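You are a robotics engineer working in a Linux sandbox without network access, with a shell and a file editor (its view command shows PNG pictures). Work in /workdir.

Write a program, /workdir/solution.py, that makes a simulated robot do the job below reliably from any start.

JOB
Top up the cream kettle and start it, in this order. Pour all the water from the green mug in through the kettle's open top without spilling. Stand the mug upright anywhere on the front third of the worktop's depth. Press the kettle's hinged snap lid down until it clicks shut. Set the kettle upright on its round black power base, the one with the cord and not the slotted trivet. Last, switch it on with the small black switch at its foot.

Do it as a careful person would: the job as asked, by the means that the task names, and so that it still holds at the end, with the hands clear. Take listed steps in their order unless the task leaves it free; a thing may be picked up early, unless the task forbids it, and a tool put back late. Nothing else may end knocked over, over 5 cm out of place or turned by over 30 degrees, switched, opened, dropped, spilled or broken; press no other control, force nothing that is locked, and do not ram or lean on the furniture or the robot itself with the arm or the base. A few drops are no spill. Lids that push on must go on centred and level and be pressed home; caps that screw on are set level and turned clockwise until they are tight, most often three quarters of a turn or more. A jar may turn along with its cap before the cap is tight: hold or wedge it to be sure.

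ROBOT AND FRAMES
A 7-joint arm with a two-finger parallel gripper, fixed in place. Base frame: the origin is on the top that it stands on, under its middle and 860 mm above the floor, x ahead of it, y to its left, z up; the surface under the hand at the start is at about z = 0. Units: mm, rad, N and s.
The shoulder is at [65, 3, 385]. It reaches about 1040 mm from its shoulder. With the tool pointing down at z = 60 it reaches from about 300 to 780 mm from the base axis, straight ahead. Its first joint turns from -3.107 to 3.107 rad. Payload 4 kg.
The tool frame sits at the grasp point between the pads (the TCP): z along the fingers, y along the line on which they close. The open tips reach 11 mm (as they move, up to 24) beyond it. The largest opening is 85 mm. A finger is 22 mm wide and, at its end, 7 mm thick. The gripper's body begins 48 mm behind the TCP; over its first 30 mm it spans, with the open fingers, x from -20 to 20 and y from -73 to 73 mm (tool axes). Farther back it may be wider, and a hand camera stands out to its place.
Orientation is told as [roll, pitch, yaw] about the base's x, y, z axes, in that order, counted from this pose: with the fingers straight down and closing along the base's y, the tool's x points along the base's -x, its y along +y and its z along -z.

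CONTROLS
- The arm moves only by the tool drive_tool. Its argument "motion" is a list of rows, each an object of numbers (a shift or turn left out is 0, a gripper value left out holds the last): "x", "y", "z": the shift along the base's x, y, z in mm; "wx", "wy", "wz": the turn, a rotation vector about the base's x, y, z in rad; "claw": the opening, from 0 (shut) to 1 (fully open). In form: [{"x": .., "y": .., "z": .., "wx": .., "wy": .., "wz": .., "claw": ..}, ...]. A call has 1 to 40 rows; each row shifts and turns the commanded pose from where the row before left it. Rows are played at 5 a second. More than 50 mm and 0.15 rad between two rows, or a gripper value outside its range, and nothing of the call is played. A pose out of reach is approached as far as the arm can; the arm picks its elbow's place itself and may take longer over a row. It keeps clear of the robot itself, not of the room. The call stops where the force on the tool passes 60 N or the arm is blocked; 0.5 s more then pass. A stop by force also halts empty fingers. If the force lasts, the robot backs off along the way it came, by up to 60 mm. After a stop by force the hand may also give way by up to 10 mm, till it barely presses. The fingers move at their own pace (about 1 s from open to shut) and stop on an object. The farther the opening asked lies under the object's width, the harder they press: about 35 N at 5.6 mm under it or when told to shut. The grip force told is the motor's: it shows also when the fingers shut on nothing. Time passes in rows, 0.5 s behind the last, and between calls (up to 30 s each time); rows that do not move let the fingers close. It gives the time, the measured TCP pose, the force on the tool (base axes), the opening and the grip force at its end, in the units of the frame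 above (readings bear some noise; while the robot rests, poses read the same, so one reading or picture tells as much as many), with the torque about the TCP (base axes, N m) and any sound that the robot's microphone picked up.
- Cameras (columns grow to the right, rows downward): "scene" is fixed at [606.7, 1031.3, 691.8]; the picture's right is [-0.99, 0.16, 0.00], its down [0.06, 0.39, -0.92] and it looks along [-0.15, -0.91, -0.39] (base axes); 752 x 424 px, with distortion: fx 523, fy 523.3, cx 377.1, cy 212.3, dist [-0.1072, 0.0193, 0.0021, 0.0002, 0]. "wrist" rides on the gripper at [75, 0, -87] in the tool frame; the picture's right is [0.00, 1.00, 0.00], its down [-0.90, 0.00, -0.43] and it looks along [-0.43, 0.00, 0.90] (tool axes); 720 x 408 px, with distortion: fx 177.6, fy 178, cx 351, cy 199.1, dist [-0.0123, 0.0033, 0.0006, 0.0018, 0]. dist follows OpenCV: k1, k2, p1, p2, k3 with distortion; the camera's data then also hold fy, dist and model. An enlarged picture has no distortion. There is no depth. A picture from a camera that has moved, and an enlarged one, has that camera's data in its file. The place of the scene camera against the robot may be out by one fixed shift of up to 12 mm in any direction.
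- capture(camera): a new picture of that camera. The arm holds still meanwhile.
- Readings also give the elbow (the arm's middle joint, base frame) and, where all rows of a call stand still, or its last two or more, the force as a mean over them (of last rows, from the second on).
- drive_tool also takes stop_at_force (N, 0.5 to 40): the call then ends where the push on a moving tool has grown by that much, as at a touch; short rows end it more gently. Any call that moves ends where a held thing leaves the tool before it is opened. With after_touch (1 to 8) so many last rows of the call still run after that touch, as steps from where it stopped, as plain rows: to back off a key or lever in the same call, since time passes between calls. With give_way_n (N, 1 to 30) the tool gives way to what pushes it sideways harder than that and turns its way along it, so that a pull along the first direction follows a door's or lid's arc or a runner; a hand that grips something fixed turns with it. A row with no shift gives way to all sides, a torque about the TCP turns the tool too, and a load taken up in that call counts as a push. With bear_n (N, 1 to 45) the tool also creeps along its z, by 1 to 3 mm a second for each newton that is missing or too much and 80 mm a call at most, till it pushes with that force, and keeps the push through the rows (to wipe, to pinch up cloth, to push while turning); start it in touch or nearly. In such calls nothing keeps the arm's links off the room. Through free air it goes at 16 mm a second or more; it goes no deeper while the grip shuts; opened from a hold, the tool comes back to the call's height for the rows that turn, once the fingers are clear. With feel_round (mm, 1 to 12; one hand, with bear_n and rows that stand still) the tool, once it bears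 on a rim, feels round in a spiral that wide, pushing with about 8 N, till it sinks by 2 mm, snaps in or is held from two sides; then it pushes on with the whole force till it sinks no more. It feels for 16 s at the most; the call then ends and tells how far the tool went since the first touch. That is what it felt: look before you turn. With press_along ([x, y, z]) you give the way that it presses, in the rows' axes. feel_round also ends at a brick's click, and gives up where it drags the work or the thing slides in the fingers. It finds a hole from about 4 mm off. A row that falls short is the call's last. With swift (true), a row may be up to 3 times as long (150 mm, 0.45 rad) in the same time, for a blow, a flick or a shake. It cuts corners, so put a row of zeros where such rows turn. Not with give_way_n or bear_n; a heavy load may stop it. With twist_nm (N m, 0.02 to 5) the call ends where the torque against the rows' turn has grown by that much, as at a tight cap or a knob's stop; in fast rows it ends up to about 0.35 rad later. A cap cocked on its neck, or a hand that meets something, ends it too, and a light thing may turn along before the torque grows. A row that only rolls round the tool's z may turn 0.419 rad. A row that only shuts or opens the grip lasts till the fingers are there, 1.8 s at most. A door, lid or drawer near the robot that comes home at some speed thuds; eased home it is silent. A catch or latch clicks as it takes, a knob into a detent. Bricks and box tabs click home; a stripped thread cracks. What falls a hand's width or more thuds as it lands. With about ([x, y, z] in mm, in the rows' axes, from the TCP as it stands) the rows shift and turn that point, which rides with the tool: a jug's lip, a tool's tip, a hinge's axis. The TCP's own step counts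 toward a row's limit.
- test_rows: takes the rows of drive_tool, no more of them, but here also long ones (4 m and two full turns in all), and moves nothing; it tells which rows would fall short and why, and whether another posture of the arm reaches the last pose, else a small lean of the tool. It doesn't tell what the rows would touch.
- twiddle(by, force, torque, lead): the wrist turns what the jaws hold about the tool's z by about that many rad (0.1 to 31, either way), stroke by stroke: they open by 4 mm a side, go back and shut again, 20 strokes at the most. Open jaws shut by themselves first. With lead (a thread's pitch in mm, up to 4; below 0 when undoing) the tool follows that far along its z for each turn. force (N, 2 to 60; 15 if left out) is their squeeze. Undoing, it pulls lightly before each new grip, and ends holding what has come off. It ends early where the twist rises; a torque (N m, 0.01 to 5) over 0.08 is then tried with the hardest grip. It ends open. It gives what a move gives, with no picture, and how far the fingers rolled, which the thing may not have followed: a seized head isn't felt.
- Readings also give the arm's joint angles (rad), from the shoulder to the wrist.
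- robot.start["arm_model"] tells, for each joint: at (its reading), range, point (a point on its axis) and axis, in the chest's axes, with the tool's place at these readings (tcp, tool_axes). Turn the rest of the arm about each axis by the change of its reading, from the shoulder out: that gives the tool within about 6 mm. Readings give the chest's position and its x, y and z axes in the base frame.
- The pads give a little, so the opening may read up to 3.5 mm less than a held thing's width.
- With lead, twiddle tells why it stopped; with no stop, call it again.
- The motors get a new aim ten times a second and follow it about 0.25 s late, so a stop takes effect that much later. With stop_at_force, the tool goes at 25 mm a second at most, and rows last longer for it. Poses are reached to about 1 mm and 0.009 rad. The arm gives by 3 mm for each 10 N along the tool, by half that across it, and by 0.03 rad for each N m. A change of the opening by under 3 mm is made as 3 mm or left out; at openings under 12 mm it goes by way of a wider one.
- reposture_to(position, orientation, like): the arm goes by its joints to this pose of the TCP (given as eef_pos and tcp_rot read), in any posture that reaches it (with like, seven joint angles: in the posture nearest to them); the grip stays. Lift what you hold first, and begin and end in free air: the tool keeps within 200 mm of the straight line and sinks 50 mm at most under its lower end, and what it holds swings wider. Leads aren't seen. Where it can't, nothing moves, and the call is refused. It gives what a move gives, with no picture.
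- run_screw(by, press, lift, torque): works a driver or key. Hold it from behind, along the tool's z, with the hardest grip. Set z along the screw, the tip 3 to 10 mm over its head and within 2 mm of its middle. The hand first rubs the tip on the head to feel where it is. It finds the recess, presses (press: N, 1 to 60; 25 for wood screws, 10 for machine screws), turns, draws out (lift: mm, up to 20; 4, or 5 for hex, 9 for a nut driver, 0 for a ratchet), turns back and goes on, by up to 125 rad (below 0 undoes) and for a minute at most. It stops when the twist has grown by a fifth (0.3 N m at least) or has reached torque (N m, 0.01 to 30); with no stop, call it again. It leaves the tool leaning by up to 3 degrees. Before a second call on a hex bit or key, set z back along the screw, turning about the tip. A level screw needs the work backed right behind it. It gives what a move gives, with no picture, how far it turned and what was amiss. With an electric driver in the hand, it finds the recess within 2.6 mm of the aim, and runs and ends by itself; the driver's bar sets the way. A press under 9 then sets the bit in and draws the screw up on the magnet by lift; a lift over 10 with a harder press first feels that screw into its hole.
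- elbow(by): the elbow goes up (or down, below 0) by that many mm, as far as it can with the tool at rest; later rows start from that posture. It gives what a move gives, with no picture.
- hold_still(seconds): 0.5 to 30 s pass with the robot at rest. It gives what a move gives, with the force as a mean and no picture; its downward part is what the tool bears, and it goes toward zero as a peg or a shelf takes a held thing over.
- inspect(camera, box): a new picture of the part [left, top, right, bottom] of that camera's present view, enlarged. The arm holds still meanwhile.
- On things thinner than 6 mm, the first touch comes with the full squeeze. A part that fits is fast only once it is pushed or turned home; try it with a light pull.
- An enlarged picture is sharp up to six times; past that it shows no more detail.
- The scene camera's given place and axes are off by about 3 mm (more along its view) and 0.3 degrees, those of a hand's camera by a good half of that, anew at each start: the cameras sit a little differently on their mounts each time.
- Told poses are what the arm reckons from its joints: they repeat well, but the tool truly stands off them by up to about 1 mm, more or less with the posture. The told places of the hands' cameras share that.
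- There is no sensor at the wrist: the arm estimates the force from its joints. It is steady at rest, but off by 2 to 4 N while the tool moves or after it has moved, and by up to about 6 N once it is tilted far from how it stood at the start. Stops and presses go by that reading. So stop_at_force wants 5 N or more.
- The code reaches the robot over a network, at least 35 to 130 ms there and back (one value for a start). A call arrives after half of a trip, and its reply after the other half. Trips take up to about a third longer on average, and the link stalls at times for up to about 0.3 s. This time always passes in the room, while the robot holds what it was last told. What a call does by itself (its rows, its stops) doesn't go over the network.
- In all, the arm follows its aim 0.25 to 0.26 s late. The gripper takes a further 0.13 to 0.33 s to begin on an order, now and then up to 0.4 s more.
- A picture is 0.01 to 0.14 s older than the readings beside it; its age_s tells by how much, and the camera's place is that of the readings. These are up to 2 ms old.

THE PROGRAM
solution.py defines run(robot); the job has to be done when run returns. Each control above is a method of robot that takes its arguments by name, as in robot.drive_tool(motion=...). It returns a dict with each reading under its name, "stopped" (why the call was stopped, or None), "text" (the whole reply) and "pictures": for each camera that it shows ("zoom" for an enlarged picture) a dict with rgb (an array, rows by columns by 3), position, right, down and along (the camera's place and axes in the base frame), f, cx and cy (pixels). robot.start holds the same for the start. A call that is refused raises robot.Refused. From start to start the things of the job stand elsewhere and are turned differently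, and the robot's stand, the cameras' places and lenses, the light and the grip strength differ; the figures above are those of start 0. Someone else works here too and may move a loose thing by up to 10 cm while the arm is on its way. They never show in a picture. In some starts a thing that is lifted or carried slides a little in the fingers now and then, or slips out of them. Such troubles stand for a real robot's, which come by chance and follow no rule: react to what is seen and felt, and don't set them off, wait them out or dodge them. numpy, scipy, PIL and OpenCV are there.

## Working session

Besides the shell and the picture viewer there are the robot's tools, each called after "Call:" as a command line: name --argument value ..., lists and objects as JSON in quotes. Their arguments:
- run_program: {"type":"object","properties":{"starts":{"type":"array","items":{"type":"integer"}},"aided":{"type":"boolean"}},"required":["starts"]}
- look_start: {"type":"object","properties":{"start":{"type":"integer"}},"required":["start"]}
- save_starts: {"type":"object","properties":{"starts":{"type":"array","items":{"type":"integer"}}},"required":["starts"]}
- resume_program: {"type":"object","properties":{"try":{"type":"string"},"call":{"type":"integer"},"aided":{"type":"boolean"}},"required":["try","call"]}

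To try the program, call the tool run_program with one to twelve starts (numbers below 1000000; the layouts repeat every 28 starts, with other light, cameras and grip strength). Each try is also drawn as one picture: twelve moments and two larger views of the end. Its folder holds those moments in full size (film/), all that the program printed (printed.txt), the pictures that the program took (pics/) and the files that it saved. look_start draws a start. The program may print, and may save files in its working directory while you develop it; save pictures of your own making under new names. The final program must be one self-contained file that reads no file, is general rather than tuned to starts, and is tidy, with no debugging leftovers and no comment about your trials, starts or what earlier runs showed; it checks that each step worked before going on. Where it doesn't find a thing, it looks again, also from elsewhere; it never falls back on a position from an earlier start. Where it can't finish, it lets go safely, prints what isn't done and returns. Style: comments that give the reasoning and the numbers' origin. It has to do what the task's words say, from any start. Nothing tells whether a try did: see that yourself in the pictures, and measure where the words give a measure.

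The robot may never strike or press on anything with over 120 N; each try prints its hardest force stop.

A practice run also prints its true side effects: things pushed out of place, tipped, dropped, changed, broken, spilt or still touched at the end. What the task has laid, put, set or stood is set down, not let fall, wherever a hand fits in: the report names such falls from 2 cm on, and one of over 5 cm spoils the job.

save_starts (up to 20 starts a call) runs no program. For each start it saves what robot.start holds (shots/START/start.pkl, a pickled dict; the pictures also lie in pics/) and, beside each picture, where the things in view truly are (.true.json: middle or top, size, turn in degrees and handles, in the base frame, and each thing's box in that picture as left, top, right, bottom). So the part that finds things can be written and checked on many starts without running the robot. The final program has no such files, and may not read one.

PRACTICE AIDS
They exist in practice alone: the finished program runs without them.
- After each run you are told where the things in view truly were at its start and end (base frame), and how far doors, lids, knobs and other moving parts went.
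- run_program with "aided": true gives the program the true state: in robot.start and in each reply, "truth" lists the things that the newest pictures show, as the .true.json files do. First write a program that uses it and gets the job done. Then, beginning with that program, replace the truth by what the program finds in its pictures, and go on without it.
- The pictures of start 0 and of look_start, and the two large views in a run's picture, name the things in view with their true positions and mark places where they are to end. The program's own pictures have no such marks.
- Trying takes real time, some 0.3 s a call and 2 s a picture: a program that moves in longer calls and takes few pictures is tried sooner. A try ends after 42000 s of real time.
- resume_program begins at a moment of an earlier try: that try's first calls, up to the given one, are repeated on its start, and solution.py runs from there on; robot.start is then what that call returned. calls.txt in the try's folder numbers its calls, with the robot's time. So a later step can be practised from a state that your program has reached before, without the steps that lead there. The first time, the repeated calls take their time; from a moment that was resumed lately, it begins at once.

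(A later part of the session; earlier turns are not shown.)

```bash
cd /workdir; cat src/e_hand.py src/h_job.py
```

```text
# ---------------------------------------------------------------- the robot's controls

FINGERS_DOWN = np.diag([-1.0, 1, -1])  # the tool's axes at roll, pitch and yaw 0
ROW_TIME, MOST_ROWS = 0.2, 40


class Hand:
    """Moves in terms of poses, and keeps the latest readings."""

    def __init__(self, robot):
        self.robot, self.arm, self.clicks = robot, Arm(robot.start), 0
        self.note(robot.start)

    def note(self, reply):
        turn = Rotation.from_euler("xyz", reply["tcp_rot"]).as_matrix()
        self.tool = pose(reply["eef_pos"], turn @ FINGERS_DOWN)
        self.q, self.width = np.array(reply["joint angles"]), reply["grip_width"]
        self.squeeze, self.stopped = reply["finger_force"], reply.get("stopped")
        self.clicks += str(reply.get("heard")).count("click")

    def wait(self, seconds=0.5):
        self.note(self.robot.hold_still(seconds=seconds))

    def open_to(self, width):
        self.note(self.robot.drive_tool(motion=[{"claw": width / FULL_OPENING}]))

    def glide(self, path, speed=150.0, swing=0.5, **options):
        """Along the poses, at no more than these mm and rad a second, easing in and out.
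        Rows count from the measured pose, which makes up for the arm's sag under a load.
        Tells whether the end was reached."""
        path = np.concatenate([self.tool[None], np.reshape(path, (-1, 4, 4))])
        shift, turn = (np.linalg.norm(v, axis=-1) for v in gap_between(path[:-1], path[1:]))
        due = np.r_[0, np.cumsum(np.maximum(shift / speed, turn / swing) / ROW_TIME + 1e-6)]
        calls = int(np.ceil(due[-1] / (MOST_ROWS - 3)))
        count = int(np.ceil(due[-1] / calls)) + 2
        ease = np.minimum(3, np.minimum(np.arange(count) + 1, count - np.arange(count)))
        for call in range(calls):
            at = np.interp((call + np.r_[0, np.cumsum(ease)] / ease.sum()) * due[-1] / calls,
                           due, np.arange(len(path)))
            before = np.minimum(at.astype(int), len(path) - 2)
            poses = part_way(path[before], path[before + 1], at - before)
            rows = np.concatenate(gap_between(poses[:-1], poses[1:]), 1).tolist()
            self.note(self.robot.drive_tool(
                motion=[dict(zip(("x", "y", "z", "wx", "wy", "wz"), row)) for row in rows], **options))
            if self.stopped:
                return False
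        return True

    def move(self, path, *pace, **options):
        """A glide on which nothing should be met."""
        goal = np.reshape(path, (-1, 4, 4))[-1]
        if not self.glide(path, *pace, **options):
            raise Trouble(f"a move was stopped: {self.stopped}")
        if np.linalg.norm(place_of(goal) - place_of(self.tool)) > 12:
            raise Trouble("a move fell short")

    def travel(self, world, posture, goal):
        """By the joints to a posture, in hops so short that the arm keeps to the route."""
        route = find_route(self.arm, world, self.q, posture, max(self.width, 0))
        for a, b in zip(route, route[1:]):
            for q in np.linspace(a, b, 2 + int(np.abs(b - a).max() / 0.6))[1:]:
                tool = self.arm.forward(q)[0]
                turn = Rotation.from_matrix(tool[:3, :3] @ FINGERS_DOWN).as_euler("xyz")
                self.note(self.robot.reposture_to(
                    position=place_of(tool).tolist(), orientation=turn.tolist(), like=q.tolist()))
                if self.stopped:
                    raise Trouble(f"the arm was stopped on its way: {self.stopped}")
        if np.linalg.norm(place_of(goal) - place_of(self.tool)) > 2:
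            self.move(goal)
# ---------------------------------------------------------------- the job

TRIES = 6  # for each step
SLID = (12.0, 10 * DEG)  # a thing that moves more than this in the fingers is gripped anew
MOVED = (10.0, 10 * DEG)  # a thing that is farther than this from its place needs a new plan
# The weaker the fingers' squeeze (N), the more aslant the kettle's 1.7 N m wedge its handle.
SQUEEZES, WEDGES = [18, 22, 34, 42], np.array([34, 28, 15, 8]) * DEG


def differ(a, b, limits):
    return any(np.linalg.norm(gap) > limit for gap, limit in zip(gap_between(a, b), limits))


class Job:
    def __init__(self, robot):
        self.hand, self.world = Hand(robot), World()
        self.arm, self.eyes = self.hand.arm, Eyes(robot, self.hand)
        self.held = None  # the name of what is in the hand
        self.grip = self.hold = None  # the tool's pose in that thing's frame: as taken, and now
        self.wedge = None  # the angle of the kettle's handle between the pads, while it is lifted
        self.strength = SQUEEZES[0]  # the fingers' squeeze, as felt on the last thing
        self.trail = None  # the path by which the hand came near to a thing
        self.setbacks = 0  # in the present step

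    # ------------------------------------------------------------ looking

    def look(self, *needed):
        """Measures the hold and the things named anew, and notes if another thing has moved."""
        world, eyes, lifted = self.world, self.eyes, {}
        eyes.look()
        if self.held:
            thing = eyes.in_hand(self.held, world.but(**{self.held: self.in_air()}))
            if thing is None:
                raise Trouble(f"the {self.held} is not seen in the hand")
            self.hold, lifted = inverse(thing) @ self.hand.tool, {self.held: thing}
        for name in ("mug", "kettle", "base"):
            if name in needed:
                found, world.lid = eyes.find(name, world)
                if found is None:
                    raise Trouble(f"the {name} is not seen standing anywhere")
                setattr(world, name, found)
            elif name != self.held and getattr(world, name) is not None:
                setattr(world, name, eyes.watch(name, world.but(**lifted)))

    def view(self, points, steep):
        """With each setback, the place to look from is picked more freely."""
        self.go(self.plan(view_ways(points, steep, 0.15 + 0.3 * self.setbacks), "look"), FULL_OPENING)

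    def survey(self, *needed):
        """From above the front third, finds the worktop's corner and the things named."""
        world, eyes = self.world, self.eyes
        if world.room is None:
            eyes.look()
            world.room = eyes.room(None)
        if world.room is None:
            # Turning about the upright is safe wherever the hand is.
            self.hand.move(about(place_of(self.hand.tool), 50 * DEG * UP) @ self.hand.tool)
            raise Trouble("the worktop's corner is not seen")
        self.view(carried(world.room, choices([-600, -400, -200, 0], [-DEPTH / 3, 0], [0, 150]).T), 0.6)
        eyes.look()
        closer = eyes.room(world.room)
        world.room = world.room if closer is None else closer
        self.look(*needed)

    def find_base(self):
        """From above the back of the worktop, then from right above the base."""
        world = self.world
        self.view(carried(world.room, choices([-550, -300, -50], [-700, -400], [0]).T), 0.6)
        self.look("base")
        aslant = self.eyes.pictures[0]
        self.view(ring(190, 0, 12, place_of(world.base)), 3)
        self.look("base")
        world.tall = self.eyes.tall(world, [aslant, self.eyes.pictures[0]])

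    # ------------------------------------------------------------ moving

    def plan(self, ways, what, from_here=False):
        plan = best_way(self.arm, self.world, ways, self.hand.q if from_here else None, self.hand.q)
        if plan is None:
            raise Trouble(f"there is no clear way to {what}")
        return plan

    def go(self, plan, opening):
        self.hand.travel(self.world, plan.posture, plan.paths[0][0])
        if abs(self.hand.width - opening) > 3:
            self.hand.open_to(opening)

    def come_to(self, name, plan, opening):
        """To the start of a plan. Gives its paths, mended for where the thing is now seen."""
        planned = getattr(self.world, name)
        self.go(plan, opening)
        self.look(name)
        seen = getattr(self.world, name)
        if differ(planned, seen, MOVED):
            raise Trouble(f"the {name} has been moved")
        return [seen @ inverse(planned) @ path for path in plan.paths]

    def retreat(self):
        """Back along the trail, from the point of it where the hand is."""
        trail, self.trail = self.trail, None
        if trail is not None:
            shift, turn = (np.linalg.norm(v, axis=-1) for v in gap_between(trail, self.hand.tool))
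            self.hand.move(trail[max(np.argmin(shift + 200 * turn) - 1, 0)::-1], 100)

    def in_air(self):
        """The pose of what is held."""
        if self.wedge is not None:
            # What the bar prises open beyond the hand's roll, the kettle tips forward by.
            wedge = wedge_at(self.hand.width)
            self.hold = about(place_of(self.hold), (wedge - self.wedge) * EY) @ self.hold
            self.wedge = wedge
        return self.hand.tool @ inverse(self.hold)

    def grasp(self, name, paths):
        hand = self.hand
        self.trail = np.concatenate(paths[:2])
        hand.move(paths[0])
        hand.move(paths[1], stop_at_force=12)
        hand.open_to(0)
        if abs(hand.width - GRIP_WIDTH[name]) > 6:
            hand.open_to(OPENING[name])
            raise Trouble(f"the fingers did not close on the {name}")
        self.grip = self.hold = inverse(getattr(self.world, name)) @ hand.tool
        self.held, self.trail, self.strength = name, None, hand.squeeze

    def carry(self, place, yaw, *pace):
        """The held thing to an upright pose."""
        self.in_air()
        self.hand.move(upright(place, yaw) @ self.hold, *pace)

    def check_hold(self):
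        if self.hand.width < GRIP_WIDTH[self.held] - 8:
            raise Trouble(f"the {self.held} has slipped out")
        self.look()
        if self.held == "mug" and differ(self.grip, self.hold, SLID):
            raise Trouble("the mug has slid in the fingers")

    def set_down(self, z):
        """Straight down till what is below takes the weight. At 8 mm a second the stop's lag
        of a quarter second adds 2 mm, which the arm's give turns into some 10 N."""
        thing = self.in_air()
        goal = upright(place_of(thing), yaw_of(thing))
        if thing[2, 3] > z + 14:
            self.hand.move(at_height(goal, z + 14) @ self.hold, 25, stop_at_force=9)
        if self.hand.glide(at_height(goal, z - 20) @ self.hold, 8, stop_at_force=7):
            raise Trouble(f"the {self.held} met nothing to stand on")

    def let_go(self, z):
        """The kettle's handle may have slid or tipped in the fingers, so they first go back
        to their place on it; else the inner one could hook its bend."""
        name, hand, thing = self.held, self.hand, self.in_air()
        thing = at_height(upright(place_of(thing), yaw_of(thing)), z)
        setattr(self.world, name, thing)
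        hand.open_to(min(max(OPENING[name], hand.width + 14), FULL_OPENING))
        if self.wedge is not None:
            hand.glide(thing @ self.grip, 25, 0.3)
            hand.open_to(OPENING[name])
        self.held = self.wedge = None
        self.trail = chain(backed(hand.tool, STAND_OFF), hand.tool, steps=6)[0]
        hand.move(self.trail[0], stop_at_force=10)
        self.trail = None

    def put_down(self, here):
        name = self.held
        grip = self.hold if self.wedge is None else self.grip
        paths = self.plan(down_ways(self.world, name, self.in_air(), grip, self.hold, here),
                          f"put the {name} down", True).paths
        self.hand.move(np.concatenate(paths[:3]), 100, 0.4)
        with suppress(Trouble):
            self.look()
        self.set_down(0)
        self.let_go(0)

    def shift(self, name, goal, plan):
        paths = self.come_to(name, plan, OPENING[name])
        self.grasp(name, paths)
        if name == "mug":
            self.hand.move(raised(self.hand.tool, HOVER), 40)
            self.check_hold()
            self.hand.move(paths[2], 80)
            self.set_down(0)
        else:
            # With its handle raised a little, the kettle rides on the far edge of its foot
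            # and can't be pulled over.
            self.hand.move(raised(np.concatenate([self.hand.tool[None], paths[2]]), 6), 50, 0.3)
            self.hand.move(paths[2][-1], 15)
        self.let_go(0)
        self.look(name)

    def make_ready(self, name, ways_in, limit):
        """Gives a plan for a step; where none is good, first stands the thing elsewhere."""
        world, arm = self.world, self.arm
        plan = best_way(arm, world, ways_in(world), near=self.hand.q, patience=8)
        if plan and plan.cost < limit:
            return plan
        for rank, goal in enumerate(goals(world, name)):
            if plan and plan.cost < limit + 0.1 * rank:
                return plan
            shift = best_way(arm, world, shift_ways(world, name, goal), near=self.hand.q, patience=3)
            then = world.but(**{name: goal})
            step = shift and best_way(arm, then, ways_in(then), patience=6)
            if step and step.cost < limit + 0.1 * rank:
                self.shift(name, goal, shift)
                return self.plan(ways_in(world), f"take the {name}")
        if plan is None:
            raise Trouble(f"there is no clear way to take the {name}")
        return plan

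    def press(self, paths, forces):
        """Presses with growing force till a click comes. The arm gives by up to 5 mm for each
        10 N, so it aims that much deeper; the last push is a plain one, of some 50 N."""
        hand = self.hand
        self.trail = np.concatenate(paths[:2])
        hand.move(self.trail, 80)
        for force in forces + [None]:
            hand.glide(raised(paths[2], -25), 8, **({"stop_at_force": force} if force else {}))
            hand.glide(paths[1], 40)  # this only unloads the arm, where no stop has done so
            hand.move(paths[1], 40)
            if hand.clicks:
                break
        self.retreat()

    def free_hand(self):
        """Draws back from where it went wrong, and puts down what is held."""
        self.retreat()
        if self.held and self.hand.width > GRIP_WIDTH[self.held] - 8:
            with suppress(Trouble):
                self.look()
            self.put_down(here=True)
        elif self.held:
            self.held = self.wedge = None
            self.hand.move(raised(backed(self.hand.tool, STAND_OFF), 20), 50)

    # ------------------------------------------------------------ the steps

    def pour(self):
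        world, hand = self.world, self.hand
        if world.lid < LID_OPEN / 2:
            raise Trouble("the lid is not open")
        plan = self.make_ready("mug", lambda w: pour_ways(w, w.mug), 1.9)
        paths = self.come_to("mug", plan, FULL_OPENING)
        self.grasp("mug", paths)
        hand.move(paths[2][0], 40)
        hand.move(paths[2][1:], 120)
        self.check_hold()
        for _ in range(TRIES):
            kettle, hold = world.kettle, self.hold
            over, tilt = self.plan(pour_ways(world, self.in_air(), hold), "pour", True).paths
            hand.move(over, 120, 0.4)
            self.check_hold()
            if not (differ(kettle, world.kettle, MOVED) or differ(hold, self.hold, (8, 8 * DEG))):
                break
        else:
            raise Trouble("the kettle does not stay in its place")
        # No water comes up to 45 degrees, so there is time for a last look.
        self.trail, wet = tilt, 3 + np.searchsorted(POUR_TILT, 45 * DEG)
        hand.move(tilt[:wet], 100, 20 * DEG)
        self.check_hold()
        if differ(kettle, world.kettle, MOVED):
            raise Trouble("the kettle has been moved")
        hand.move(tilt[wet:], 100, 20 * DEG)
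        hand.wait(2.5)
        self.look()
        if tilt_of(self.in_air()) < 102 * DEG:
            raise Trouble("the mug was not tipped far enough to be empty")

    def stand_mug(self):
        self.retreat()
        if self.held:
            self.look()
            self.put_down(here=False)
        self.look("mug")
        if abs(place_of(inverse(self.world.room) @ self.world.mug)[1] + DEPTH / 6) > DEPTH / 6 - MUG_RADIUS:
            for goal in goals(self.world, "mug"):
                plan = best_way(self.arm, self.world, shift_ways(self.world, "mug", goal), patience=3)
                if plan:
                    self.shift("mug", goal, plan)
                    return self.stand_mug()
            raise Trouble("the mug can't be brought to the front third")

    def shut_lid(self):
        world, hand = self.world, self.hand
        if world.lid > LID_OPEN / 2 and not hand.clicks:
            paths = self.come_to("kettle", self.plan(lid_ways(world), "push the lid over"), 0)
            self.trail = np.concatenate(paths[:2])
            hand.move(self.trail, 80)
            hand.move(paths[2], stop_at_force=10)
            self.trail = None
            hand.move(raised(backed(hand.tool, 40), 20))
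            self.look("kettle")
            if world.lid > LID_OPEN / 2:
                raise Trouble("the lid did not fall")
        if not hand.clicks:
            self.press(self.come_to("kettle", self.plan(lid_ways(world), "press the lid"), 0), [18, 38])
        if not hand.clicks:
            raise Trouble("the lid did not click")
        world.lid = 0

    def seat_kettle(self):
        world, hand = self.world, self.hand
        if world.base is None or np.linalg.norm(place_of(world.kettle) - place_of(world.base)) > 150:
            self.find_base()
        elif self.seated():
            return
        yaw_costs = base_yaw_costs(self.arm, world)
        wedge = np.interp(self.strength, SQUEEZES, WEDGES)
        holds = wedged(WRENCH_GRIPS, wedge)
        plan = self.make_ready("kettle", lambda w: kettle_ways(w, yaw_costs, w.kettle, WRENCH_GRIPS, holds), 1.4)
        paths = self.come_to("kettle", plan, OPENING["kettle"])
        self.grasp("kettle", paths)
        # The handle comes up first; then the roll lifts the far edge of the foot.
        self.hold, self.wedge = wedged(self.grip, wedge), wedge
        hand.move(np.array([raised(hand.tool, 12), raised(world.kettle, 16) @ self.hold]), 20, 0.3)
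        hand.move(paths[2], 80)
        self.check_hold()
        over = self.plan(kettle_ways(world, yaw_costs, self.in_air(), self.grip[None], self.hold[None], True),
                         "reach the base", True).paths[0]
        yaw = yaw_of(over[-1] @ inverse(self.hold))
        hand.move(over, 100, 0.35)
        for z in (BASE_SEAT + 2 * HOVER, BASE_SEAT + HOVER):
            self.check_hold()
            self.carry(place_of(world.base) + z * UP, yaw, 50, 0.2)
        self.set_down(BASE_SEAT)
        self.let_go(BASE_SEAT)
        self.look("kettle")
        if not self.seated():
            raise Trouble("the kettle does not sit on its base")

    def seated(self):
        """Kettle and base are each measured to about 5 mm."""
        return np.hypot(*place_of(inverse(self.world.base) @ self.world.kettle)[:2]) < 12

    def switch_on(self):
        world, hand = self.world, self.hand
        if not hand.clicks:
            self.press(self.come_to("kettle", self.plan(switch_ways(world), "press the switch"), 0), [12, 25, 38])
        if not hand.clicks:
            raise Trouble("the switch did not click")


def run(robot):
    job = Job(robot)
    steps = [("pour the water", job.pour, ("mug", "kettle")), ("stand the mug", job.stand_mug, ("mug",)),
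             ("shut the lid", job.shut_lid, ("kettle",)),
             ("set the kettle on its base", job.seat_kettle, ("kettle",)),
             ("switch it on", job.switch_on, ("kettle",))]
    for done, (what, step, things) in enumerate(steps):
        job.hand.clicks = 0
        for job.setbacks in range(TRIES):
            try:
                if job.setbacks or not done:
                    job.free_hand()
                    job.survey(*things)
                step()
                break
            except (Trouble, robot.Refused) as trouble:
                print(f"Trying to {what}: {trouble}.")
        else:
            with suppress(Trouble, robot.Refused):
                job.free_hand()
            with suppress(Trouble, robot.Refused):
                if job.held:  # no free place was in reach, so right where it is
                    job.set_down(0)
                    job.let_go(0)
            print("Not done:", "; ".join(what for what, _, _ in steps[done:]))
            return
    print("Done.")
```

```bash
cd /workdir; cat src/f_models.py src/g_eyes.py
```

```text
# ---------------------------------------------------------------- how the things look
# A mesh is a stack of four-cornered faces, each with the colour that it shows. Unlike the
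# shapes above, which are rounded up, the meshes follow the outlines as closely as they can.

GREEN, CREAM, DARK, PALE, VAGUE, NOTHING = range(6)  # what is vague shines and has no sure edge
Mesh = namedtuple("Mesh", "faces colours")


def joined(*meshes):
    return Mesh(*(np.concatenate(part) for part in zip(*meshes)))


def placed(frame, mesh):
    return Mesh(carried(frame, mesh.faces), mesh.colours)


def skin(rings, colour):
    """Faces between rings of points, cut so short that nearer ones can be drawn over farther."""
    rings = np.concatenate([np.linspace(a, b, 1 + int(np.linalg.norm(a - b, axis=1).max() / 18), False)
                            for a, b in zip(rings, rings[1:])] + [rings[-1][None]])
    beside = np.roll(rings, -1, 1)
    faces = np.stack([rings[:-1], beside[:-1], beside[1:], rings[1:]], 2).reshape(-1, 4, 3)
    return Mesh(faces, np.full(len(faces), colour))


def lathe(profile, colour, count=36, middle=(0, 0, 0)):
    """A round shape from its (radius, height) pairs, told from the outside's bottom up."""
    return skin([ring(radius, z, count, middle) for radius, z in profile], colour)


def tube(line, thick, wide, colour):
    """A bar along a line in the x-z plane, with half its thickness and half its width."""
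    frames = aimed(line, np.gradient(line, axis=0), EY)
    return skin(carried(frames, ring(1, 0, 12) * [wide, thick, 0]), colour)


def block(low, high, colour):
    outline = np.array([[0, 0, 0], [1, 0, 0], [1, 1, 0], [0, 1, 0.0]])
    shut = outline * [0, 1, 0] + 0.5 * EX
    return skin(low + np.array([shut, outline, outline + UP, shut + UP]) * np.subtract(high, low), colour)


@cache
def kettle_mesh(lid):
    cover = lathe([(0, 192), (52, 192), (52, 197), (59, 197), (59, 200.5), (40, 204.5), (0, 208)], DARK)
    cover.faces[..., 0] = np.maximum(cover.faces[..., 0], -42)
    knob = lathe([(5.5, 207), (5.5, 217), (12, 219), (12, 224.5), (8, 226.5), (0, 226.5)], DARK, 12, KNOB * EX)
    switch = joined(block([98, -12.7, 18], [126, 12.7, 24], DARK), block([76, -4, 19], [100, 4, 24], DARK))
    return joined(lathe([(0, 0), (79, 0), (77, 15)], DARK),  # foot
                  lathe([(77.5, 15), (60, 194)], CREAM),  # body
                  lathe([(59.7, 194), (59.7, 195.7), (56.7, 195.7)], PALE),  # steel rim
                  lathe([(56.7, 195.7), (60, 110), (0, 110)], DARK),  # inside
                  lathe([(12, 160), (26, 197), (0, 197)], VAGUE, 12, -53 * EX),  # steel spout
                  block([57.7, -13.4, 197], [63.7, 13.4, 203], DARK),  # hinge
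                  tube(KETTLE_HANDLE, 11.2, 11.4, DARK), placed(switch_frame(), switch),
                  placed(lid_frame(lid), joined(cover, knob)))


MUG_MESH = joined(lathe([(0, 0), (36.5, 0), (37.2, 6), (40.5, 94), (37.5, 95.4)], GREEN),
                  lathe([(37.5, 95.4), (35.3, 94), (35.3, 9)], PALE),
                  lathe([(35.3, 9), (0, 9)], DARK), tube(MUG_HANDLE, 5.1, 7.1, GREEN))
BASE_MESH = lathe([(90.5, 0), (90.5, 20), (85.6, 23.5), (80, BASE_SEAT), (0, BASE_SEAT)], DARK)


def mesh_of(name, lid):
    return {"mug": MUG_MESH, "base": BASE_MESH}.get(name) or kettle_mesh(lid)
# ---------------------------------------------------------------- seeing

STEPS = np.arange(-24, 25)  # places across an outline at which the picture's edges are rated
# About a third of what a true edge of each colour rates; a model that wants an edge where
# there is none loses that much.
CHANCE = np.array([0.25, 0.2, 0.25, 0.12])
Outline = namedtuple("Outline", "points across colours length")
# A match's evidence is the sum of its outlines' ratings, its quality their mean.
Match = namedtuple("Match", "pose shift evidence quality lengths")
NO_MATCH = Match(None, None, -np.inf, 0, None)


def colour_maps(rgb, white):
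    """How green, how cream and how dark each pixel is against the worktop's colour. The
    mug has 0.4 more green than it, the kettle 0.08 less blue; wood is redder than either."""
    r, g, b = np.moveaxis(cv2.GaussianBlur((rgb / white).astype(np.float32), (0, 0), 0.6), -1, 0)
    light = (r + 2 * g + b) / 4
    green = (g - np.maximum(r, b)) / (g + 0.15) / 0.25
    cream = (np.minimum(r + 0.02, g) - b - 3 * np.maximum(r - g, 0)) / (g + 0.1) / 0.07
    cream = (np.clip(cv2.GaussianBlur(cream, (0, 0), 1), 0, 1) * np.clip(4 * light - 1.2, 0, 1)
             * np.clip(1.5 - 3 * green, 0, 1))
    return np.dstack([np.clip(green, 0, 1), cream, np.clip(1.2 - light, 0, 1.2)])


def rated(fall, colours):
    """How well edges suit an outline, from the fall of the colour maps across them: by the
    fall in its own colour, and less by any change, since gloss can hide the colour."""
    own = np.einsum("ijk,ik->ij", fall, np.eye(4, 3, dtype=np.float32)[colours])
    change = np.hypot(fall[..., GREEN], fall[..., DARK])
    return 0.65 * own / np.hypot(own, 0.25) + 0.35 * change / np.hypot(change, 0.15) - CHANCE[colours, None]


class Picture:
    def __init__(self, data, white):
        self.rgb, self.maps = data["rgb"], colour_maps(data["rgb"], white)
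        self.eye = self.told = np.array(data["position"])
        self.axes = np.array([data["right"], data["down"], data["along"]]).T
        self.f, self.middle = np.array([data["f"], data["fy"]]), np.array([data["cx"], data["cy"]])
        self.dist, self.size = data["dist"], np.array(self.rgb.shape[1::-1])
        self.robot = self.cover = np.full(self.size[::-1], FAR, np.float32)

    def distorted(self, xy):
        k1, k2, p1, p2, k3 = self.dist
        r2 = (xy ** 2).sum(-1, keepdims=True)
        return xy * (1 + r2 * (k1 + r2 * (k2 + r2 * k3)) + 2 * (xy @ [p2, p1])[..., None]) + r2 * [p2, p1]

    def project(self, points):
        """Pixels; what is behind the camera or far beside the picture lands just outside it."""
        p = (points - self.eye) @ self.axes
        xy = p[..., :2] / np.maximum(p[..., 2:], 1e-3)
        beside = np.abs(xy * self.f / (0.8 * self.size))
        xy /= np.maximum(np.maximum(beside[..., :1], beside[..., 1:]), 1)
        return self.distorted(xy) * self.f + self.middle

    def rays(self, pixels):
        xy = seen = (pixels - self.middle) / self.f
        for _ in range(5):
            xy = xy + seen - self.distorted(xy)
        return unit(xy @ self.axes.T[:2] + self.axes[:, 2])

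    def far(self, points):
        return np.linalg.norm(points - self.eye, axis=-1)

    def scale(self, points):
        """Pixels to the mm at these points."""
        return self.f[0] / max(np.median((points - self.eye) @ self.axes[:, 2]), 50)

    def read(self, image, pixels, far):
        """An image's values at a table of pixels, and whether what is that far away shows there."""
        values, cover = (cv2.remap(layer, pixels.astype(np.float32), None, cv2.INTER_LINEAR)
                         for layer in (image, self.cover))
        return values, cover > far

    def read_at(self, image, points):
        return self.read(image, self.project(points), self.far(points))

    def draw(self, faces, colours, corner=0, zoom=1, size=None):
        """The distance and the colour of the nearest face at each pixel of a part of the picture."""
        toward = faces.mean(1) - self.eye
        outward = np.cross(faces[:, 2] - faces[:, 0], faces[:, 3] - faces[:, 1])
        shown = ((toward * outward).sum(1) < 0) & ((faces - self.eye) @ self.axes[:, 2] > 5).all(1)
        far, colours = np.linalg.norm(toward[shown], axis=1), colours[shown]
        corners = np.rint((self.project(faces[shown]) - corner) * zoom * 16).astype(np.int32)
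        canvas = np.full((*(self.size if size is None else size)[::-1], 2), [FAR, NOTHING], np.float32)
        for i in np.argsort(-far):
            cv2.fillConvexPoly(canvas, corners[i], (far[i], float(colours[i])), shift=4)
        return canvas[..., 0], canvas[..., 1]

    def hide(self, parts):
        """Notes which pixels the robot's balls cover, and from what distance on."""
        discs = carried(aimed(parts[:, :3], self.eye - parts[:, :3], self.axes[:, 1] + 0.01),
                        times(parts[:, 3:], ring(1.05, 0, 10)))
        self.robot = self.cover = cv2.erode(self.draw(discs, np.zeros(len(parts)))[0], np.ones((5, 5)))

    def outline(self, mesh, most=600):
        """Points on the borders of a mesh's colours, the directions from inside to outside in
        the picture, and how many pixels of border each point stands for."""
        pixels = np.clip(self.project(mesh.faces[::3, 0]), 0, self.size)
        corner, size = pixels.min(0) - 8, np.ptp(pixels, axis=0) + 16
        zoom = max(most / 3 / size.max(), 1)
        far, colour = self.draw(*mesh, corner, zoom, (size * zoom).astype(int))
        far, sure = cv2.erode(far, None), cv2.dilate(np.uint8(colour == VAGUE), None) == 0
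        found = []
        for c in (GREEN, CREAM, DARK, PALE):
            mask = np.uint8(colour == c)
            y, x = np.nonzero((mask > cv2.erode(mask, None)) & sure)
            soft = cv2.GaussianBlur(np.float32(mask), (0, 0), 1.2)
            found.append(np.column_stack([x, y, far[y, x], np.full(len(x), c)] + [
                -cv2.Sobel(soft, -1, *d)[y, x] for d in ((1, 0), (0, 1))]))
        found = np.vstack(found)
        found = found[np.hypot(found[:, 4], found[:, 5]) > 0.6]
        every = 1 + len(found) // most
        pixels, far, colours, across = np.split(found[::every], [2, 3, 4], 1)
        return Outline(self.eye + far * self.rays(pixels / zoom + corner), unit(across),
                       colours[:, 0].astype(int), every / zoom)

    def ratings(self, outline, step):
        """The ratings at places across an outline, `step` pixels apart, and the length that shows."""
        pixels = self.project(outline.points)[:, None] + times(STEPS * step, outline.across[:, None])
        maps, free = self.read(self.maps, pixels, self.far(outline.points)[:, None])
        blur, free = max(1.5, 0.9 / step), ndimage.minimum_filter1d(free, 5)
        shown = free[:, -STEPS[0]]
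        ratings = rated(-2.5 * blur * ndimage.gaussian_filter1d(maps, blur, 1, 1), outline.colours)
        return ratings * free * shown[:, None] * outline.length, shown.sum() * outline.length

    def scan(self, mesh, guesses, shifts):
        """The evidence for each of some poses close together, moved by each of the shifts."""
        blur = np.clip(4 * self.scale(place_of(guesses) + 80 * UP), 1.2, 5)
        soft = cv2.GaussianBlur(self.maps, (0, 0), blur)
        falls = np.dstack([cv2.Sobel(soft, -1, *d, scale=-2.5 * blur / 8) for d in ((1, 0), (0, 1))])
        evidence = np.zeros((len(guesses), len(shifts)))
        for i, guess in enumerate(guesses):
            outline = self.outline(placed(guess, mesh), 160)
            if len(outline.points):
                fall, free = self.read_at(falls, outline.points[:, None] + shifts)
                fall = (outline.across[:, None, None].astype(np.float32) @ fall.reshape(*free.shape, 2, 3))[:, :, 0]
                evidence[i] = (rated(fall, outline.colours) * free).sum(0) * outline.length
        return evidence


def nudged(frame, by):
    return frame @ pose(by[..., :3], turned(by[..., 3:6]))


def fit(pictures, mesh, guess, spread, reaches):
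    """Moves a mesh so that its outlines lie on the pictures' edges. `spread` tells how far
    it is likely to be off (three shifts, three turns) and how far the last picture's camera
    is. Each round looks `reach` mm to either side of the outlines, takes their motion as
    linear, and climbs by drawing samples ever closer around the best ones."""
    off, home, spread = np.zeros(9), pictures[-1].eye, np.array(spread)
    units = np.array([1, 1, 1, 0.014, 0.014, 0.014, 1, 1, 1])  # each moves an outline about 1 mm
    for reach in reaches:
        pictures[-1].eye, frame = home + off[6:], nudged(guess, off)
        slopes, ratings, lengths = [np.zeros((1, 9))], [np.zeros((1, len(STEPS)))], np.zeros(len(pictures))
        for i, picture in enumerate(pictures):
            outline = picture.outline(placed(frame, mesh))
            if len(outline.points):
                moved = carried(nudged(guess, off + np.diag(units)) @ inverse(frame), outline.points)
                moved[6:] -= np.eye(3)[:, None] * (picture is pictures[-1])
                step = max(reach * picture.scale(outline.points) / 16, 0.3)
                motion = picture.project(moved) - picture.project(outline.points)
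                rating, lengths[i] = picture.ratings(outline, step)
                slopes.append((motion * outline.across).sum(-1).T / step)
                ratings.append(rating)
        slopes, ratings = np.vstack(slopes), np.vstack(ratings)
        rows = np.arange(len(slopes)) * len(STEPS)
        best, scatter = np.zeros(9), np.diag(np.minimum(spread / units, reach / 2))
        for blur in (4, 3, 2, 1, 0.5, 0.5):
            tries = best + RANDOM.normal(size=(300, 9)) @ scatter
            at = np.clip(np.rint(tries @ slopes.T).astype(int) - STEPS[0], 0, len(STEPS) - 1) + rows
            evidence = ndimage.gaussian_filter1d(ratings, blur).ravel()[at].sum(1)
            evidence -= 2 * (((off + tries * units) / (spread + 1e-9)) ** 2).sum(1)
            top = tries[np.argsort(-evidence)[:30]]
            best = top.mean(0)
            scatter = np.linalg.qr((top - best) / np.sqrt(30) * 1.25, "r")
        off += best * units
    pictures[-1].eye = home
    return Match(nudged(guess, off), home + off[6:] - pictures[-1].told, evidence.max(),
                 evidence.max() / max(lengths.sum(), 100), lengths)


def best_of(matches):
    return max([NO_MATCH, *matches], key=lambda match: match.evidence)


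def robot_balls(hand):
    """The hand, the arm's links and the stand's post and plate, as far as they hide things."""
    fingers = hand_balls(np.clip(hand.width, 0, FULL_OPENING))
    joints = hand.arm.forward(hand.q)[1][[1, 1, 3, 5]] * [[1, 1, 0], [1, 1, 1], [1, 1, 1], [1, 1, 1]]
    return np.vstack([np.column_stack([carried(hand.tool, fingers[:, :3]), fingers[:, 3]]),
                      balls(np.linspace(joints[:-1], joints[1:], 12), 60),
                      balls(np.linspace([-62, 175, 100], [-62, 175, 900], 24), 45),
                      balls(choices(range(-80, 110, 26), range(-105, 205, 28), [80]).T, 28)])


def darkening(picture, frames, ends, across):
    """For each frame and each of many lines side by side, how surely a picture turns darker
    across that line. `across` holds the lines' offsets, in even steps."""
    lines = np.linspace(*ends, 30)[:, None] + across
    light = np.log(picture.rgb.mean(2, np.float32) + 8)
    light, free = (values.reshape(-1, *lines.shape[:2])
                   for values in picture.read_at(light, carried(frames, lines.reshape(-1, 3))))
    fall = -ndimage.gaussian_filter1d(light, 1.5, 2, 1) / np.linalg.norm(across[1] - across[0])
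    return (np.tanh(30 * fall) * ndimage.minimum_filter1d(free, 9, 2)).mean(1)


def square(half, step, z=0):
    side = np.arange(-half, half + 1, step)
    return choices(side, side, [z]).T


FLOOR, TOP_THICKNESS = -860.0, 30.0
# An outline that lies on its thing rates 0.2 to 0.5 on average, one on other things 0.1.
GOOD, FAIR = 0.25, 0.14
TILE = 128  # the worktop is searched in squares so small that a thing looks alike all over each
# The inner faces of the open pads, where they show on average.
PADS = joined(*[block([-11, y - 0.2, -26], [11, y + 0.2, 11], DARK) for y in (-44, 44)])


class Eyes:
    """Finds things in a pair of pictures. Neither camera is quite where it is told to be:
    the wrist's is placed by the fingers that it sees, the scene's by things that both see."""

    def __init__(self, robot, hand):
        self.robot, self.hand = robot, hand
        self.whites, self.pictures, self.overviews = [128, 128], [], []
        self.mounts, self.shift = [], np.zeros(3)

    def look(self):
        wrist, scene = self.pictures = [Picture(self.robot.capture(camera=camera)["pictures"][camera], white)
                                        for camera, white in zip(("wrist", "scene"), self.whites)]
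        tool = self.hand.tool
        if self.hand.width > FULL_OPENING - 1:
            pads = fit([wrist], PADS, tool, [3, 3, 3, 0, 0, 0, 0, 0, 0], (6, 3, 1.5))
            if pads.quality > GOOD:
                self.mounts.append(-place_of(inverse(tool) @ pads.pose))
        wrist.eye = wrist.told + tool[:3, :3] @ np.median(self.mounts or [np.zeros(3)], 0)
        scene.eye = scene.told + self.shift
        for picture in self.pictures:
            picture.hide(robot_balls(self.hand))

    def room(self, room):
        """The room's frame by the dark floor beside the worktop's front edge and at the side
        wall's foot, and by the gap at the worktop's end, in all overviews from the wrist."""
        self.overviews.append(self.pictures[0])
        # Without a guess: the arm faces roughly along the worktop, with the wall just in reach.
        rounds = [(75, 330, 8), (3, 45, 1.5)] if room is None else [(3, 45, 1.5)]
        room = pose([800, 100, 0]) if room is None else room
        for turn, reach, step in rounds:
            frames = upright((0, 0, 0), np.linspace(-turn, turn, 61) * DEG) @ room
            offsets, front, side = np.arange(-reach, reach, step), 0, 0
            for picture in self.overviews:
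                z = -TOP_THICKNESS * (carried(inverse(room), picture.eye[None])[0, 1] > 0)
                front += darkening(picture, frames, [[-650, 0, z], [-100, 0, z]], times(offsets, EY))
                side += (darkening(picture, frames, [[0, -700, 0], [0, -10, 0]], times(offsets, EX)) / 2
                         - darkening(picture, frames, [[0, 150, FLOOR], [0, 1100, FLOOR]], times(offsets, EX)))
            i = np.argmax(front.max(1) + side.max(1))
            room = frames[i] @ pose([offsets[side[i].argmax()], offsets[front[i].argmax()], 0])
        self.score = np.array([front[i].max(), side[i].max()]) / len(self.overviews)
        if min(front[i].max(), side[i].max()) < 0.25:  # a line in full view gives 0.6 to 1
            return None
        # The brighter half of the front third is bare worktop, which stands for white.
        spots = carried(room, choices(range(-640, -30, 20), range(-230, -20, 20), [0]).T)
        for i, picture in enumerate(self.pictures):
            colours, free = picture.read_at(picture.rgb, spots[None])
            if free.sum() > 30:
                light = colours[free].sum(1)
                self.whites[i] = np.median(colours[free][light >= np.median(light)], 0)
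        return room

    def mind_others(self, name, world):
        """Lets the mug and the kettle hide what is behind them."""
        others = [placed(getattr(world, other), mesh_of(other, world.lid)) for other in ("mug", "kettle")
                  if other != name and getattr(world, other) is not None]
        for picture in self.pictures:
            picture.cover = picture.robot
            if others:
                picture.cover = np.minimum(picture.robot, cv2.erode(picture.draw(*joined(*others))[0], None))

    def scanned(self, mesh, place, yaws, shifts):
        """The best evidence among these turns at these shifts from a place, and that pose."""
        evidence = sum(picture.scan(mesh, upright(place, yaws), shifts) for picture in self.pictures)
        turn, shift = np.unravel_index(evidence.argmax(), evidence.shape)
        return evidence.max(), upright(place + shifts[shift], yaws[turn])

    def search(self, name, world, tiles):
        """The best match in the squares round these places, by a coarse scan, then a fine one."""
        mesh, turns = mesh_of(name, world.lid), np.arange(0, 1 if name == "base" else 360) * DEG
        coarse = [self.scanned(mesh, tile, turns[::45], square(TILE / 2, 8)) for tile in tiles]
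        coarse.sort(key=lambda pair: -pair[0])
        fine = [self.scanned(mesh, place_of(guess), turns[::10], square(18, 6))[1] for _, guess in coarse[:3]]
        matches = [self.refined(name, world, guess) for guess in fine]
        return best_of(match for match in matches if name != "base" or self.plain_black(match.pose))

    def plain_black(self, disc):
        """The base has a seventh of the worktop's brightness all over; the trivet is grey,
        and striped by its slots. The wrist's picture is the sharper one."""
        for picture in self.pictures:
            maps, free = picture.read_at(picture.maps, carried(disc, square(44, 4, BASE_SEAT))[None])
            if free.mean() > 0.3:
                return np.percentile(maps[free][:, DARK], 10) > 0.9
        return False

    def refined(self, name, world, guess, reaches=(16, 8, 4)):
        on_base = (name == "kettle" and world.base is not None
                   and np.hypot(*place_of(inverse(world.base) @ guess)[:2]) < BASE_RADIUS)
        return fit(self.pictures, mesh_of(name, world.lid), at_height(guess, BASE_SEAT * on_base),
                   [10, 10, 0, 0, 0, 0.1 * (name != "base"), 5, 5, 5], reaches)

    def find(self, name, world):
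        """Measures a standing thing; if it is not where it was, searches outward from there.
        Gives its pose or None, and the lid's angle."""
        self.mind_others(name, world)
        known = getattr(world, name)
        lids = (world.lid, LID_OPEN + LID_AJAR - world.lid) if name == "kettle" and world.lid else (world.lid,)

        def with_lids(guess):
            return [(self.refined(name, world.but(lid=lid), guess), lid) for lid in lids if guess is not None]

        tiles = carried(world.room, choices(np.arange(-80, -800, -TILE), np.arange(-70, -700, -TILE), [0]).T)
        likely = (place_of(known) if known is not None
                  else carried(world.room, np.array([[-300, -600 if name == "base" else 100, 0]]))[0])
        tiles = tiles[np.argsort(np.linalg.norm(tiles - likely, axis=1))]
        found = [(NO_MATCH, world.lid)] + with_lids(known)
        for some in np.split(tiles, [8, 18]):
            if best_of(match for match, _ in found).quality < GOOD:
                found += with_lids(self.search(name, world, some).pose)
        match, lid = max(found, key=lambda pair: pair[0].evidence)
        self.match = match
        if match.quality < FAIR:
            return None, world.lid
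        if match.quality > GOOD and match.lengths.min() > 200:
            self.shift = match.shift
        return match.pose, lid

    def watch(self, name, world):
        """The new pose of a thing that is clearly no longer where it stood, else the old one."""
        self.mind_others(name, world)
        known = getattr(world, name)
        still = self.match = fit(self.pictures, mesh_of(name, world.lid), known, [2, 2, 0, 0, 0, 0.02, 3, 3, 3], (4,))
        if still.quality > GOOD or still.lengths.sum() < 100:
            return known
        other = best_of([self.search(name, world, place_of(known) + square(TILE / 2, TILE)),
                         self.refined(name, world, known)])
        self.other = other
        return other.pose if other.quality > FAIR and other.evidence > 1.4 * max(still.evidence, 0) + 60 else known

    def in_hand(self, name, world):
        """The pose of the held thing, which may have slid and turned about the pads."""
        self.mind_others(name, world)
        tool = self.hand.tool
        hold = inverse(tool) @ getattr(world, name)
        mesh, spread = placed(hold, mesh_of(name, world.lid)), [6, 3, 4, 0.1, 0.1, 0.1, 3, 3, 3]
        best = fit(self.pictures, mesh, tool, spread, (12, 6, 3))
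        for _ in range(3):
            if best.quality < GOOD:
                guesses = nudged(tool, RANDOM.normal(size=(12, 6)) * [14, 3, 8, 0.08, 0.2, 0.08])
                rough = best_of([best] + [fit(self.pictures, mesh, guess, spread, (20, 8)) for guess in guesses])
                best = fit(self.pictures, mesh, rough.pose, spread, (6, 3))
        self.match = best
        return best.pose @ hold if best.quality > FAIR else None

    def tall(self, world, pictures):
        """A function that tells how far points are, sideways, from tall things near the base.
        A spot is low if a picture shows the board's wood, or the grey of worktop or trivet,
        through it at the height at which the food is widest."""
        half, cell = 330, 3
        middle, count = place_of(world.base), 2 * half // cell + 1
        spots = square(half, cell, CLUTTER / 2).reshape(count, count, 3)
        low = np.hypot(spots[..., 0], spots[..., 1]) < BASE_RADIUS + 13
        for picture in pictures:
            colours, free = picture.read_at(cv2.blur(picture.rgb / self.whites[0], (3, 3)), middle + spots)
            r, g, b = np.moveaxis(colours, -1, 0)
            wood = (b < 0.74 * r) & (b < 0.9 * g) & (r > 1.1 * g)
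            grey = (g > 0.22) & (np.ptp(colours, axis=-1) < 0.03 + 0.05 * g)
            bare = ndimage.binary_closing(free & (wood | grey))
            low |= ndimage.binary_opening(bare, iterations=7)  # without the glints on the food
        # Peeling 15 mm off the rest removes the cord and shadows; 12 mm more are put back on.
        core = cell * ndimage.distance_transform_edt(~low) > 15
        side = cell * (ndimage.distance_transform_edt(~core) - ndimage.distance_transform_edt(core)) - 15 - 12

        def distance(p):
            off = (p - middle)[..., :2]
            inside = ndimage.map_coordinates(side, np.moveaxis(off + half, -1, 0) / cell, order=1)
            return np.minimum(inside, half - np.linalg.norm(off, axis=-1))

        return distance
```

```bash
cd /workdir; cat dev/x_common.py dev/log.py dev/r0.py dev/t9.py; ls runs
```

```text
# ======== dev only
import os,re,sys,pickle,time,json
sys.path.insert(0,'/workdir/dev'); import truth as TR
np.set_printoptions(precision=2,suppress=True,linewidth=170)
START=int(re.search(r'start(\d+)',os.getcwd()).group(1))
def true_pose(t,off):
    y=t['yaw']*DEG; p=np.array(t['centre'])-off*heading(y); p[2]=0; return upright(p,y)
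def true_world(s):
    T=TR.things(s); c,U,V=TR.roomT(s); w=World()
    w.room=upright(c+8*U+9*V,np.arctan2(U[1],U[0])); w.mug=true_pose(T['mug'],19); w.kettle=true_pose(T['kettle'],31.33)
    b=np.array(T['kettle base']['top']); b[2]=0; w.base=upright(b,0)
    def tall(p):
        P=carried(inverse(w.room),p)*[1,1,0]
        d=np.minimum(to_line(P,np.array([[-330,-462,0],[-258,-453,0.]]))-47,to_line(P,np.array([[-330,-348,0],[-278,-358,0.]]))-47)
        d=np.minimum(d,np.minimum(to_line(P,np.array([[-410,-482,0],[-330,-462,0.]])),to_line(P,np.array([[-430,-320,0],[-330,-348,0.]])))-30)
        d=np.minimum(d,to_line(P,np.array([[-500,-450,0],[-505,-335,0.]]))-40)
        return np.minimum(d,300-np.abs(p-place_of(w.base))[...,:2].max(-1))
    w.tall=tall
    return w
def hp(t):
    z=t[:3,2]; return round(np.arctan2(z[1],z[0])/DEG),round(-np.arcsin(z[2])/DEG)
class Spy:
    """robot wrapper that keeps the truth and logs"""
    def __init__(s,r,verbose=True):
        s.r=r; s.start=dict(r.start); s.Refused=r.Refused; s.T={}; s.n=0; s.v=verbose; s.last={}; s.f=open('spy.txt','w')
        if 'arm_model' not in s.start:
            st=pickle.load(open(f'/workdir/shots/{START%28}/start.pkl','rb')); s.start['arm_model']=st['arm_model']
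        s.upd(r.start)
    def upd(s,r):
        ch=[]
        for t in r.get('truth',[]):
            if t['name']=='mug' and t['centre'][2]==628: continue
            if t['name'] not in ('mug','kettle','kettle lid','kettle switch','kettle base') or t['name']=='kettle base' and 'top' not in t: continue
            v=[t.get(k) for k in ('centre','top','yaw','tilt','now') if k in t]
            if t['name'] in('kettle lid','kettle switch'): v=round(t['now'])
            if s.last.get(t['name'],v)!=v: ch.append((t['name'].replace('kettle ',''),v))
            s.last[t['name']]=v; s.T[t['name']]=t
        return ch
    def __getattr__(s,name):
        f=getattr(s.r,name)
        def g(**k):
            r=f(**k); s.n+=1; ch=s.upd(r)
            if s.v and ('eef_pos' in r and (name!='reposture_to' or r['stopped']) or ch):
                print(' ',s.n,sys._getframe(3).f_code.co_name[:9],name[:5],*([r['time_s'],np.round(r['eef_pos']).astype(int),'F',np.round(r['wrist_force']).astype(int),'w',r['grip_width'],round(r['finger_force']),(r['stopped'] or '')[:60],r.get('heard','')] if 'eef_pos' in r else []),str(ch).replace('.0,',',').replace('.0]',']').replace("'",'') if ch else '',flush=True,file=s.f)
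            return r
        return g
exec(open('/workdir/dev/tru.py').read())
def packed(p):
    p=dict(p); p['rgb']=cv2.imencode('.png',np.ascontiguousarray(p['rgb']))[1]; return p
class Tap:
    def __init__(s,r): s.r=r; s.got={}
    def capture(s,camera): s.got[camera]=s.r.capture(camera=camera); return s.got[camera]
_Eyes=Eyes
class Eyes(_Eyes):
    def __init__(s,robot,hand): s.spy=robot; super().__init__(Tap(robot),hand); s.n=0; s.W=true_world(START); s.T={}
    def say(s,*a): print('   ',*a,file=s.spy.f,flush=True)
    def look(s):
        super().look(); g=s.robot.got; s.T=merged(g['wrist'],g['scene']); s.n+=1; h=s.hand
        s.rec=dict(pics={c:packed(g[c]['pictures'][c]) for c in g},tool=h.tool,q=h.q,width=h.width,T=s.T,calls=[],call=s.spy.n,by=[f.name for f in __import__('traceback').extract_stack()[-5:-1]],state=dict(whites=list(s.whites),mounts=list(s.mounts),shift=s.shift))
        s.log(); s.say('LOOK',s.n,'call',s.spy.n,'>'.join(s.rec['by'][-3:]))
    def log(s,*c):
        if c: s.rec['calls'].append(c)
        pickle.dump(s.rec,open(f'look{s.n:02d}.pkl','wb'))
    def told(s,kind,name,w,p,t0,*x):
        g=getattr(w,name); t=truth_pose(s.T,name,g if kind=='in_hand' else None); m=s.match
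        s.log(kind if kind!='watch' else 'find',name,g,w.lid,p,{k:v for k,v in w.__dict__.items() if k!='tall'},t)
        f=lambda a,b:'-' if a is None or b is None else '%s %s'%(gap_between(a,b)[0].round().astype(int),(gap_between(a,b)[1]/DEG).round().astype(int))
        if kind!='watch' or p is not g or m.quality<.1 and m.lengths.sum()>100 or t is not None and np.linalg.norm(place_of(t)-place_of(p))>8:
            s.say(kind,name,'at',None if p is None else place_of(p).round().astype(int),'chg',f(g,p),'ERR',f(t,p),'q %.2f'%m.quality,None if m.lengths is None else m.lengths.round().astype(int),'%.1fs'%(time.process_time()-t0),*x)
    def room(s,g):
        r=super().room(g); s.log('room',g,r); s.say('room',None if r is None else np.r_[place_of(inverse(s.W.room)@r)[:2],wrapped(yaw_of(r)-yaw_of(s.W.room))/DEG].round(1)); return r
    def find(s,name,w):
        t=time.process_time(); p,lid=super().find(name,w); s.told('find',name,w,p,t,'lid %.0f'%(lid/DEG)); return p,lid
    def watch(s,name,w):
        t=time.process_time(); p=super().watch(name,w); s.told('watch',name,w,p,t); return p
    def in_hand(s,name,w):
        t=time.process_time(); p=super().in_hand(name,w); s.told('in_hand',name,w,p,t,'tilt',None if p is None else round(tilt_of(p)/DEG)); return p
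_plan=best_way
def best_way(arm,world,ways,*a,**k):
    t=time.process_time(); p=_plan(arm,world,ways,*a,**k); print('    plan',sys._getframe(1).f_code.co_name,sys._getframe(2).f_code.co_name,p and '%.2f'%p.cost,'%.1fs'%(time.process_time()-t),file=SPY.f); return p
_Trouble=Trouble
class Trouble(_Trouble):
    def __init__(s,m): super().__init__(m); print('    TROUBLE',m,file=SPY.f,flush=True)
_run=run
def run(robot):
    global SPY
    SPY=Spy(robot); t=time.time()
    try: _run(SPY)
    finally: print('calls',SPY.n,'real %.0f cpu %.0f'%(time.time()-t,time.process_time())); SPY.f.close()
exec(open('/workdir/dev/vis1.py').read())
def LK(run,s,n): return load_look(f'/workdir/runs/{run:03d}_start{s}/look{n:02d}.pkl')
def world_of(L,s,k=0):
    c=[c for c in L['calls'] if c[0] in('find','in_hand')][k]; w=true_world(s); w.__dict__.update(c[5]); w.tall=w.tall if w.base is not None else None; return w,c
def nlooks(run,s): return len(glob.glob(f'/workdir/runs/{run:03d}_start{s}/look*.pkl'))
exec(open('/workdir/dev/load.py').read())
jit=int(sys.argv[1])
def jiggle(w,name,rng):
    for k in range(100):
        a=rng.uniform(0,7); t=upright(place_of(getattr(w,name))+rng.uniform(40,100)*heading(a),yaw_of(getattr(w,name))+rng.uniform(-.4,.4))
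        parts=MUG_BALLS if name=='mug' else KETTLE_BALLS
        if least_gap(lambda p:w.distance(p,(name,'top')),t,parts)>15 and (inverse(w.room)@t)[1,3]<-45: setattr(w,name,t); return
def stage(arm,w,name,ways,limit):
    p=best_way(arm,w,ways(w),patience=8)
    if p and p.cost<limit: return '-',p
    for k,g in enumerate(goals(w,name)):
        sh=best_way(arm,w,shift_ways(w,name,g),patience=3)
        if not sh: continue
        w2=w.but(**{name:g}); p2=best_way(arm,w2,ways(w2),patience=6)
        if p2 and p2.cost<limit+k*.1:
            d=gap_between(getattr(w,name),g); setattr(w,name,g); return 'shift#%d %.0fmm %.0fdeg c%.1f'%(k,np.linalg.norm(d[0]),d[1][2]/DEG,sh.cost),p2
    return 'NOSHIFT',p
def end(arm,p):
    q=p.posture
    for t in np.concatenate(p.paths): q=arm.solve(q,t,4)[0]
    return q
WED=float(__import__('os').environ.get('WED',15))*DEG; holds=wedged(WRENCH_GRIPS,WED); ONLY=__import__('os').environ.get('ONLY','')
for s in map(int,sys.argv[2:]):
    arm=Arm(start(s)); w=true_world(s); t=time.time(); o=[s]
    if jit: rng=np.random.default_rng(s+100*jit); jiggle(w,'mug',rng); jiggle(w,'kettle',rng)
    if ONLY=='k':
        sp,c=front_spots(w,w.kettle,380); c=c+np.abs(np.linalg.norm(sp,axis=1)-320)/1000+10*(np.linalg.norm(sp,axis=1)<260); w.mug=upright(sp[np.argmin(c)],yaw_of(w.room)-1.5)
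    else:
      how,p=stage(arm,w,'mug',lambda w:pour_ways(w,w.mug),1.9); o+=['MUG',how]
      if p:
        g=inverse(w.mug)@p.paths[1][-1]; o+=['%.2f'%p.cost,hp(g),'x%d'%round((p.paths[-1][2]@inverse(g))[2,3]-223)]
        q=p.posture
        for T in np.concatenate(p.paths[:4]): q=arm.solve(q,T,4)[0]
        d=best_way(arm,w,down_ways(w,'mug',p.paths[3][-1]@inverse(g),g,g,False),posture=q); o+=['down',d and '%.2f'%d.cost]
        if d: w.mug=d.paths[-1][0]@inverse(g)
      else: o+=['NONE']
      o+=['%.0fs'%(time.time()-t)]; t=time.time()
      p=best_way(arm,w,lid_ways(w)); o+=['| lid',p and '%.2f'%p.cost]; w.lid=LID_AJAR
      p=best_way(arm,w,lid_ways(w)); o+=[p and '%.2f'%p.cost]
    w.lid=0
    if ONLY=='m': print(*o,flush=True); continue
    yc=base_yaw_costs(arm,w); o+=['| yaws',int(np.isfinite(yc).sum())]
    how,p=stage(arm,w,'kettle',lambda w:kettle_ways(w,yc,w.kettle,WRENCH_GRIPS,holds),1.4); o+=['KET',how]
    if p:
        g=inverse(w.kettle)@p.paths[1][-1]; w.kettle=p.paths[-1][0]@inverse(g)
        q=p.posture; st=0
        for k,T in enumerate(np.concatenate(p.paths[:5])): q=arm.solve(q,T,4)[0]; st=max(st,(k>2)*arm.strain(q,15,place_of(T@inverse(wedged(g,WED)))+60*UP))
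        o+=['st %.1f'%(36*st)]; o+=['%.2f'%p.cost,hp(g),'yaw',round(wrapped(yaw_of(w.kettle)-yaw_of(w.room))/DEG)]
        p=best_way(arm,w,switch_ways(w)); o+=['| sw',p and '%.2f'%p.cost]
    else: o+=['NONE']
    print(*o,'%.0fs'%(time.time()-t),flush=True)
003_start3
004_start3
005_start14
006_start14
007_start20
008_start20
009_start11
009_start39
009_start67
011_start123
011_start151
011_start179
011_start207
011_start235
011_start95
013_start263
013_start291
013_start319
013_start347
013_start375
013_start403
016_start0
016_start3
017_start235
017_start3
017_start319
018_start3
018_start319
019_start1
019_start10
019_start13
019_start2
019_start21
019_start235
019_start319
019_start4
019_start5
019_start6
019_start7
019_start8
020_start28
021_start508
021_start510
021_start511
021_start513
021_start515
021_start516
021_start517
021_start519
021_start520
021_start521
021_start522
021_start530
```

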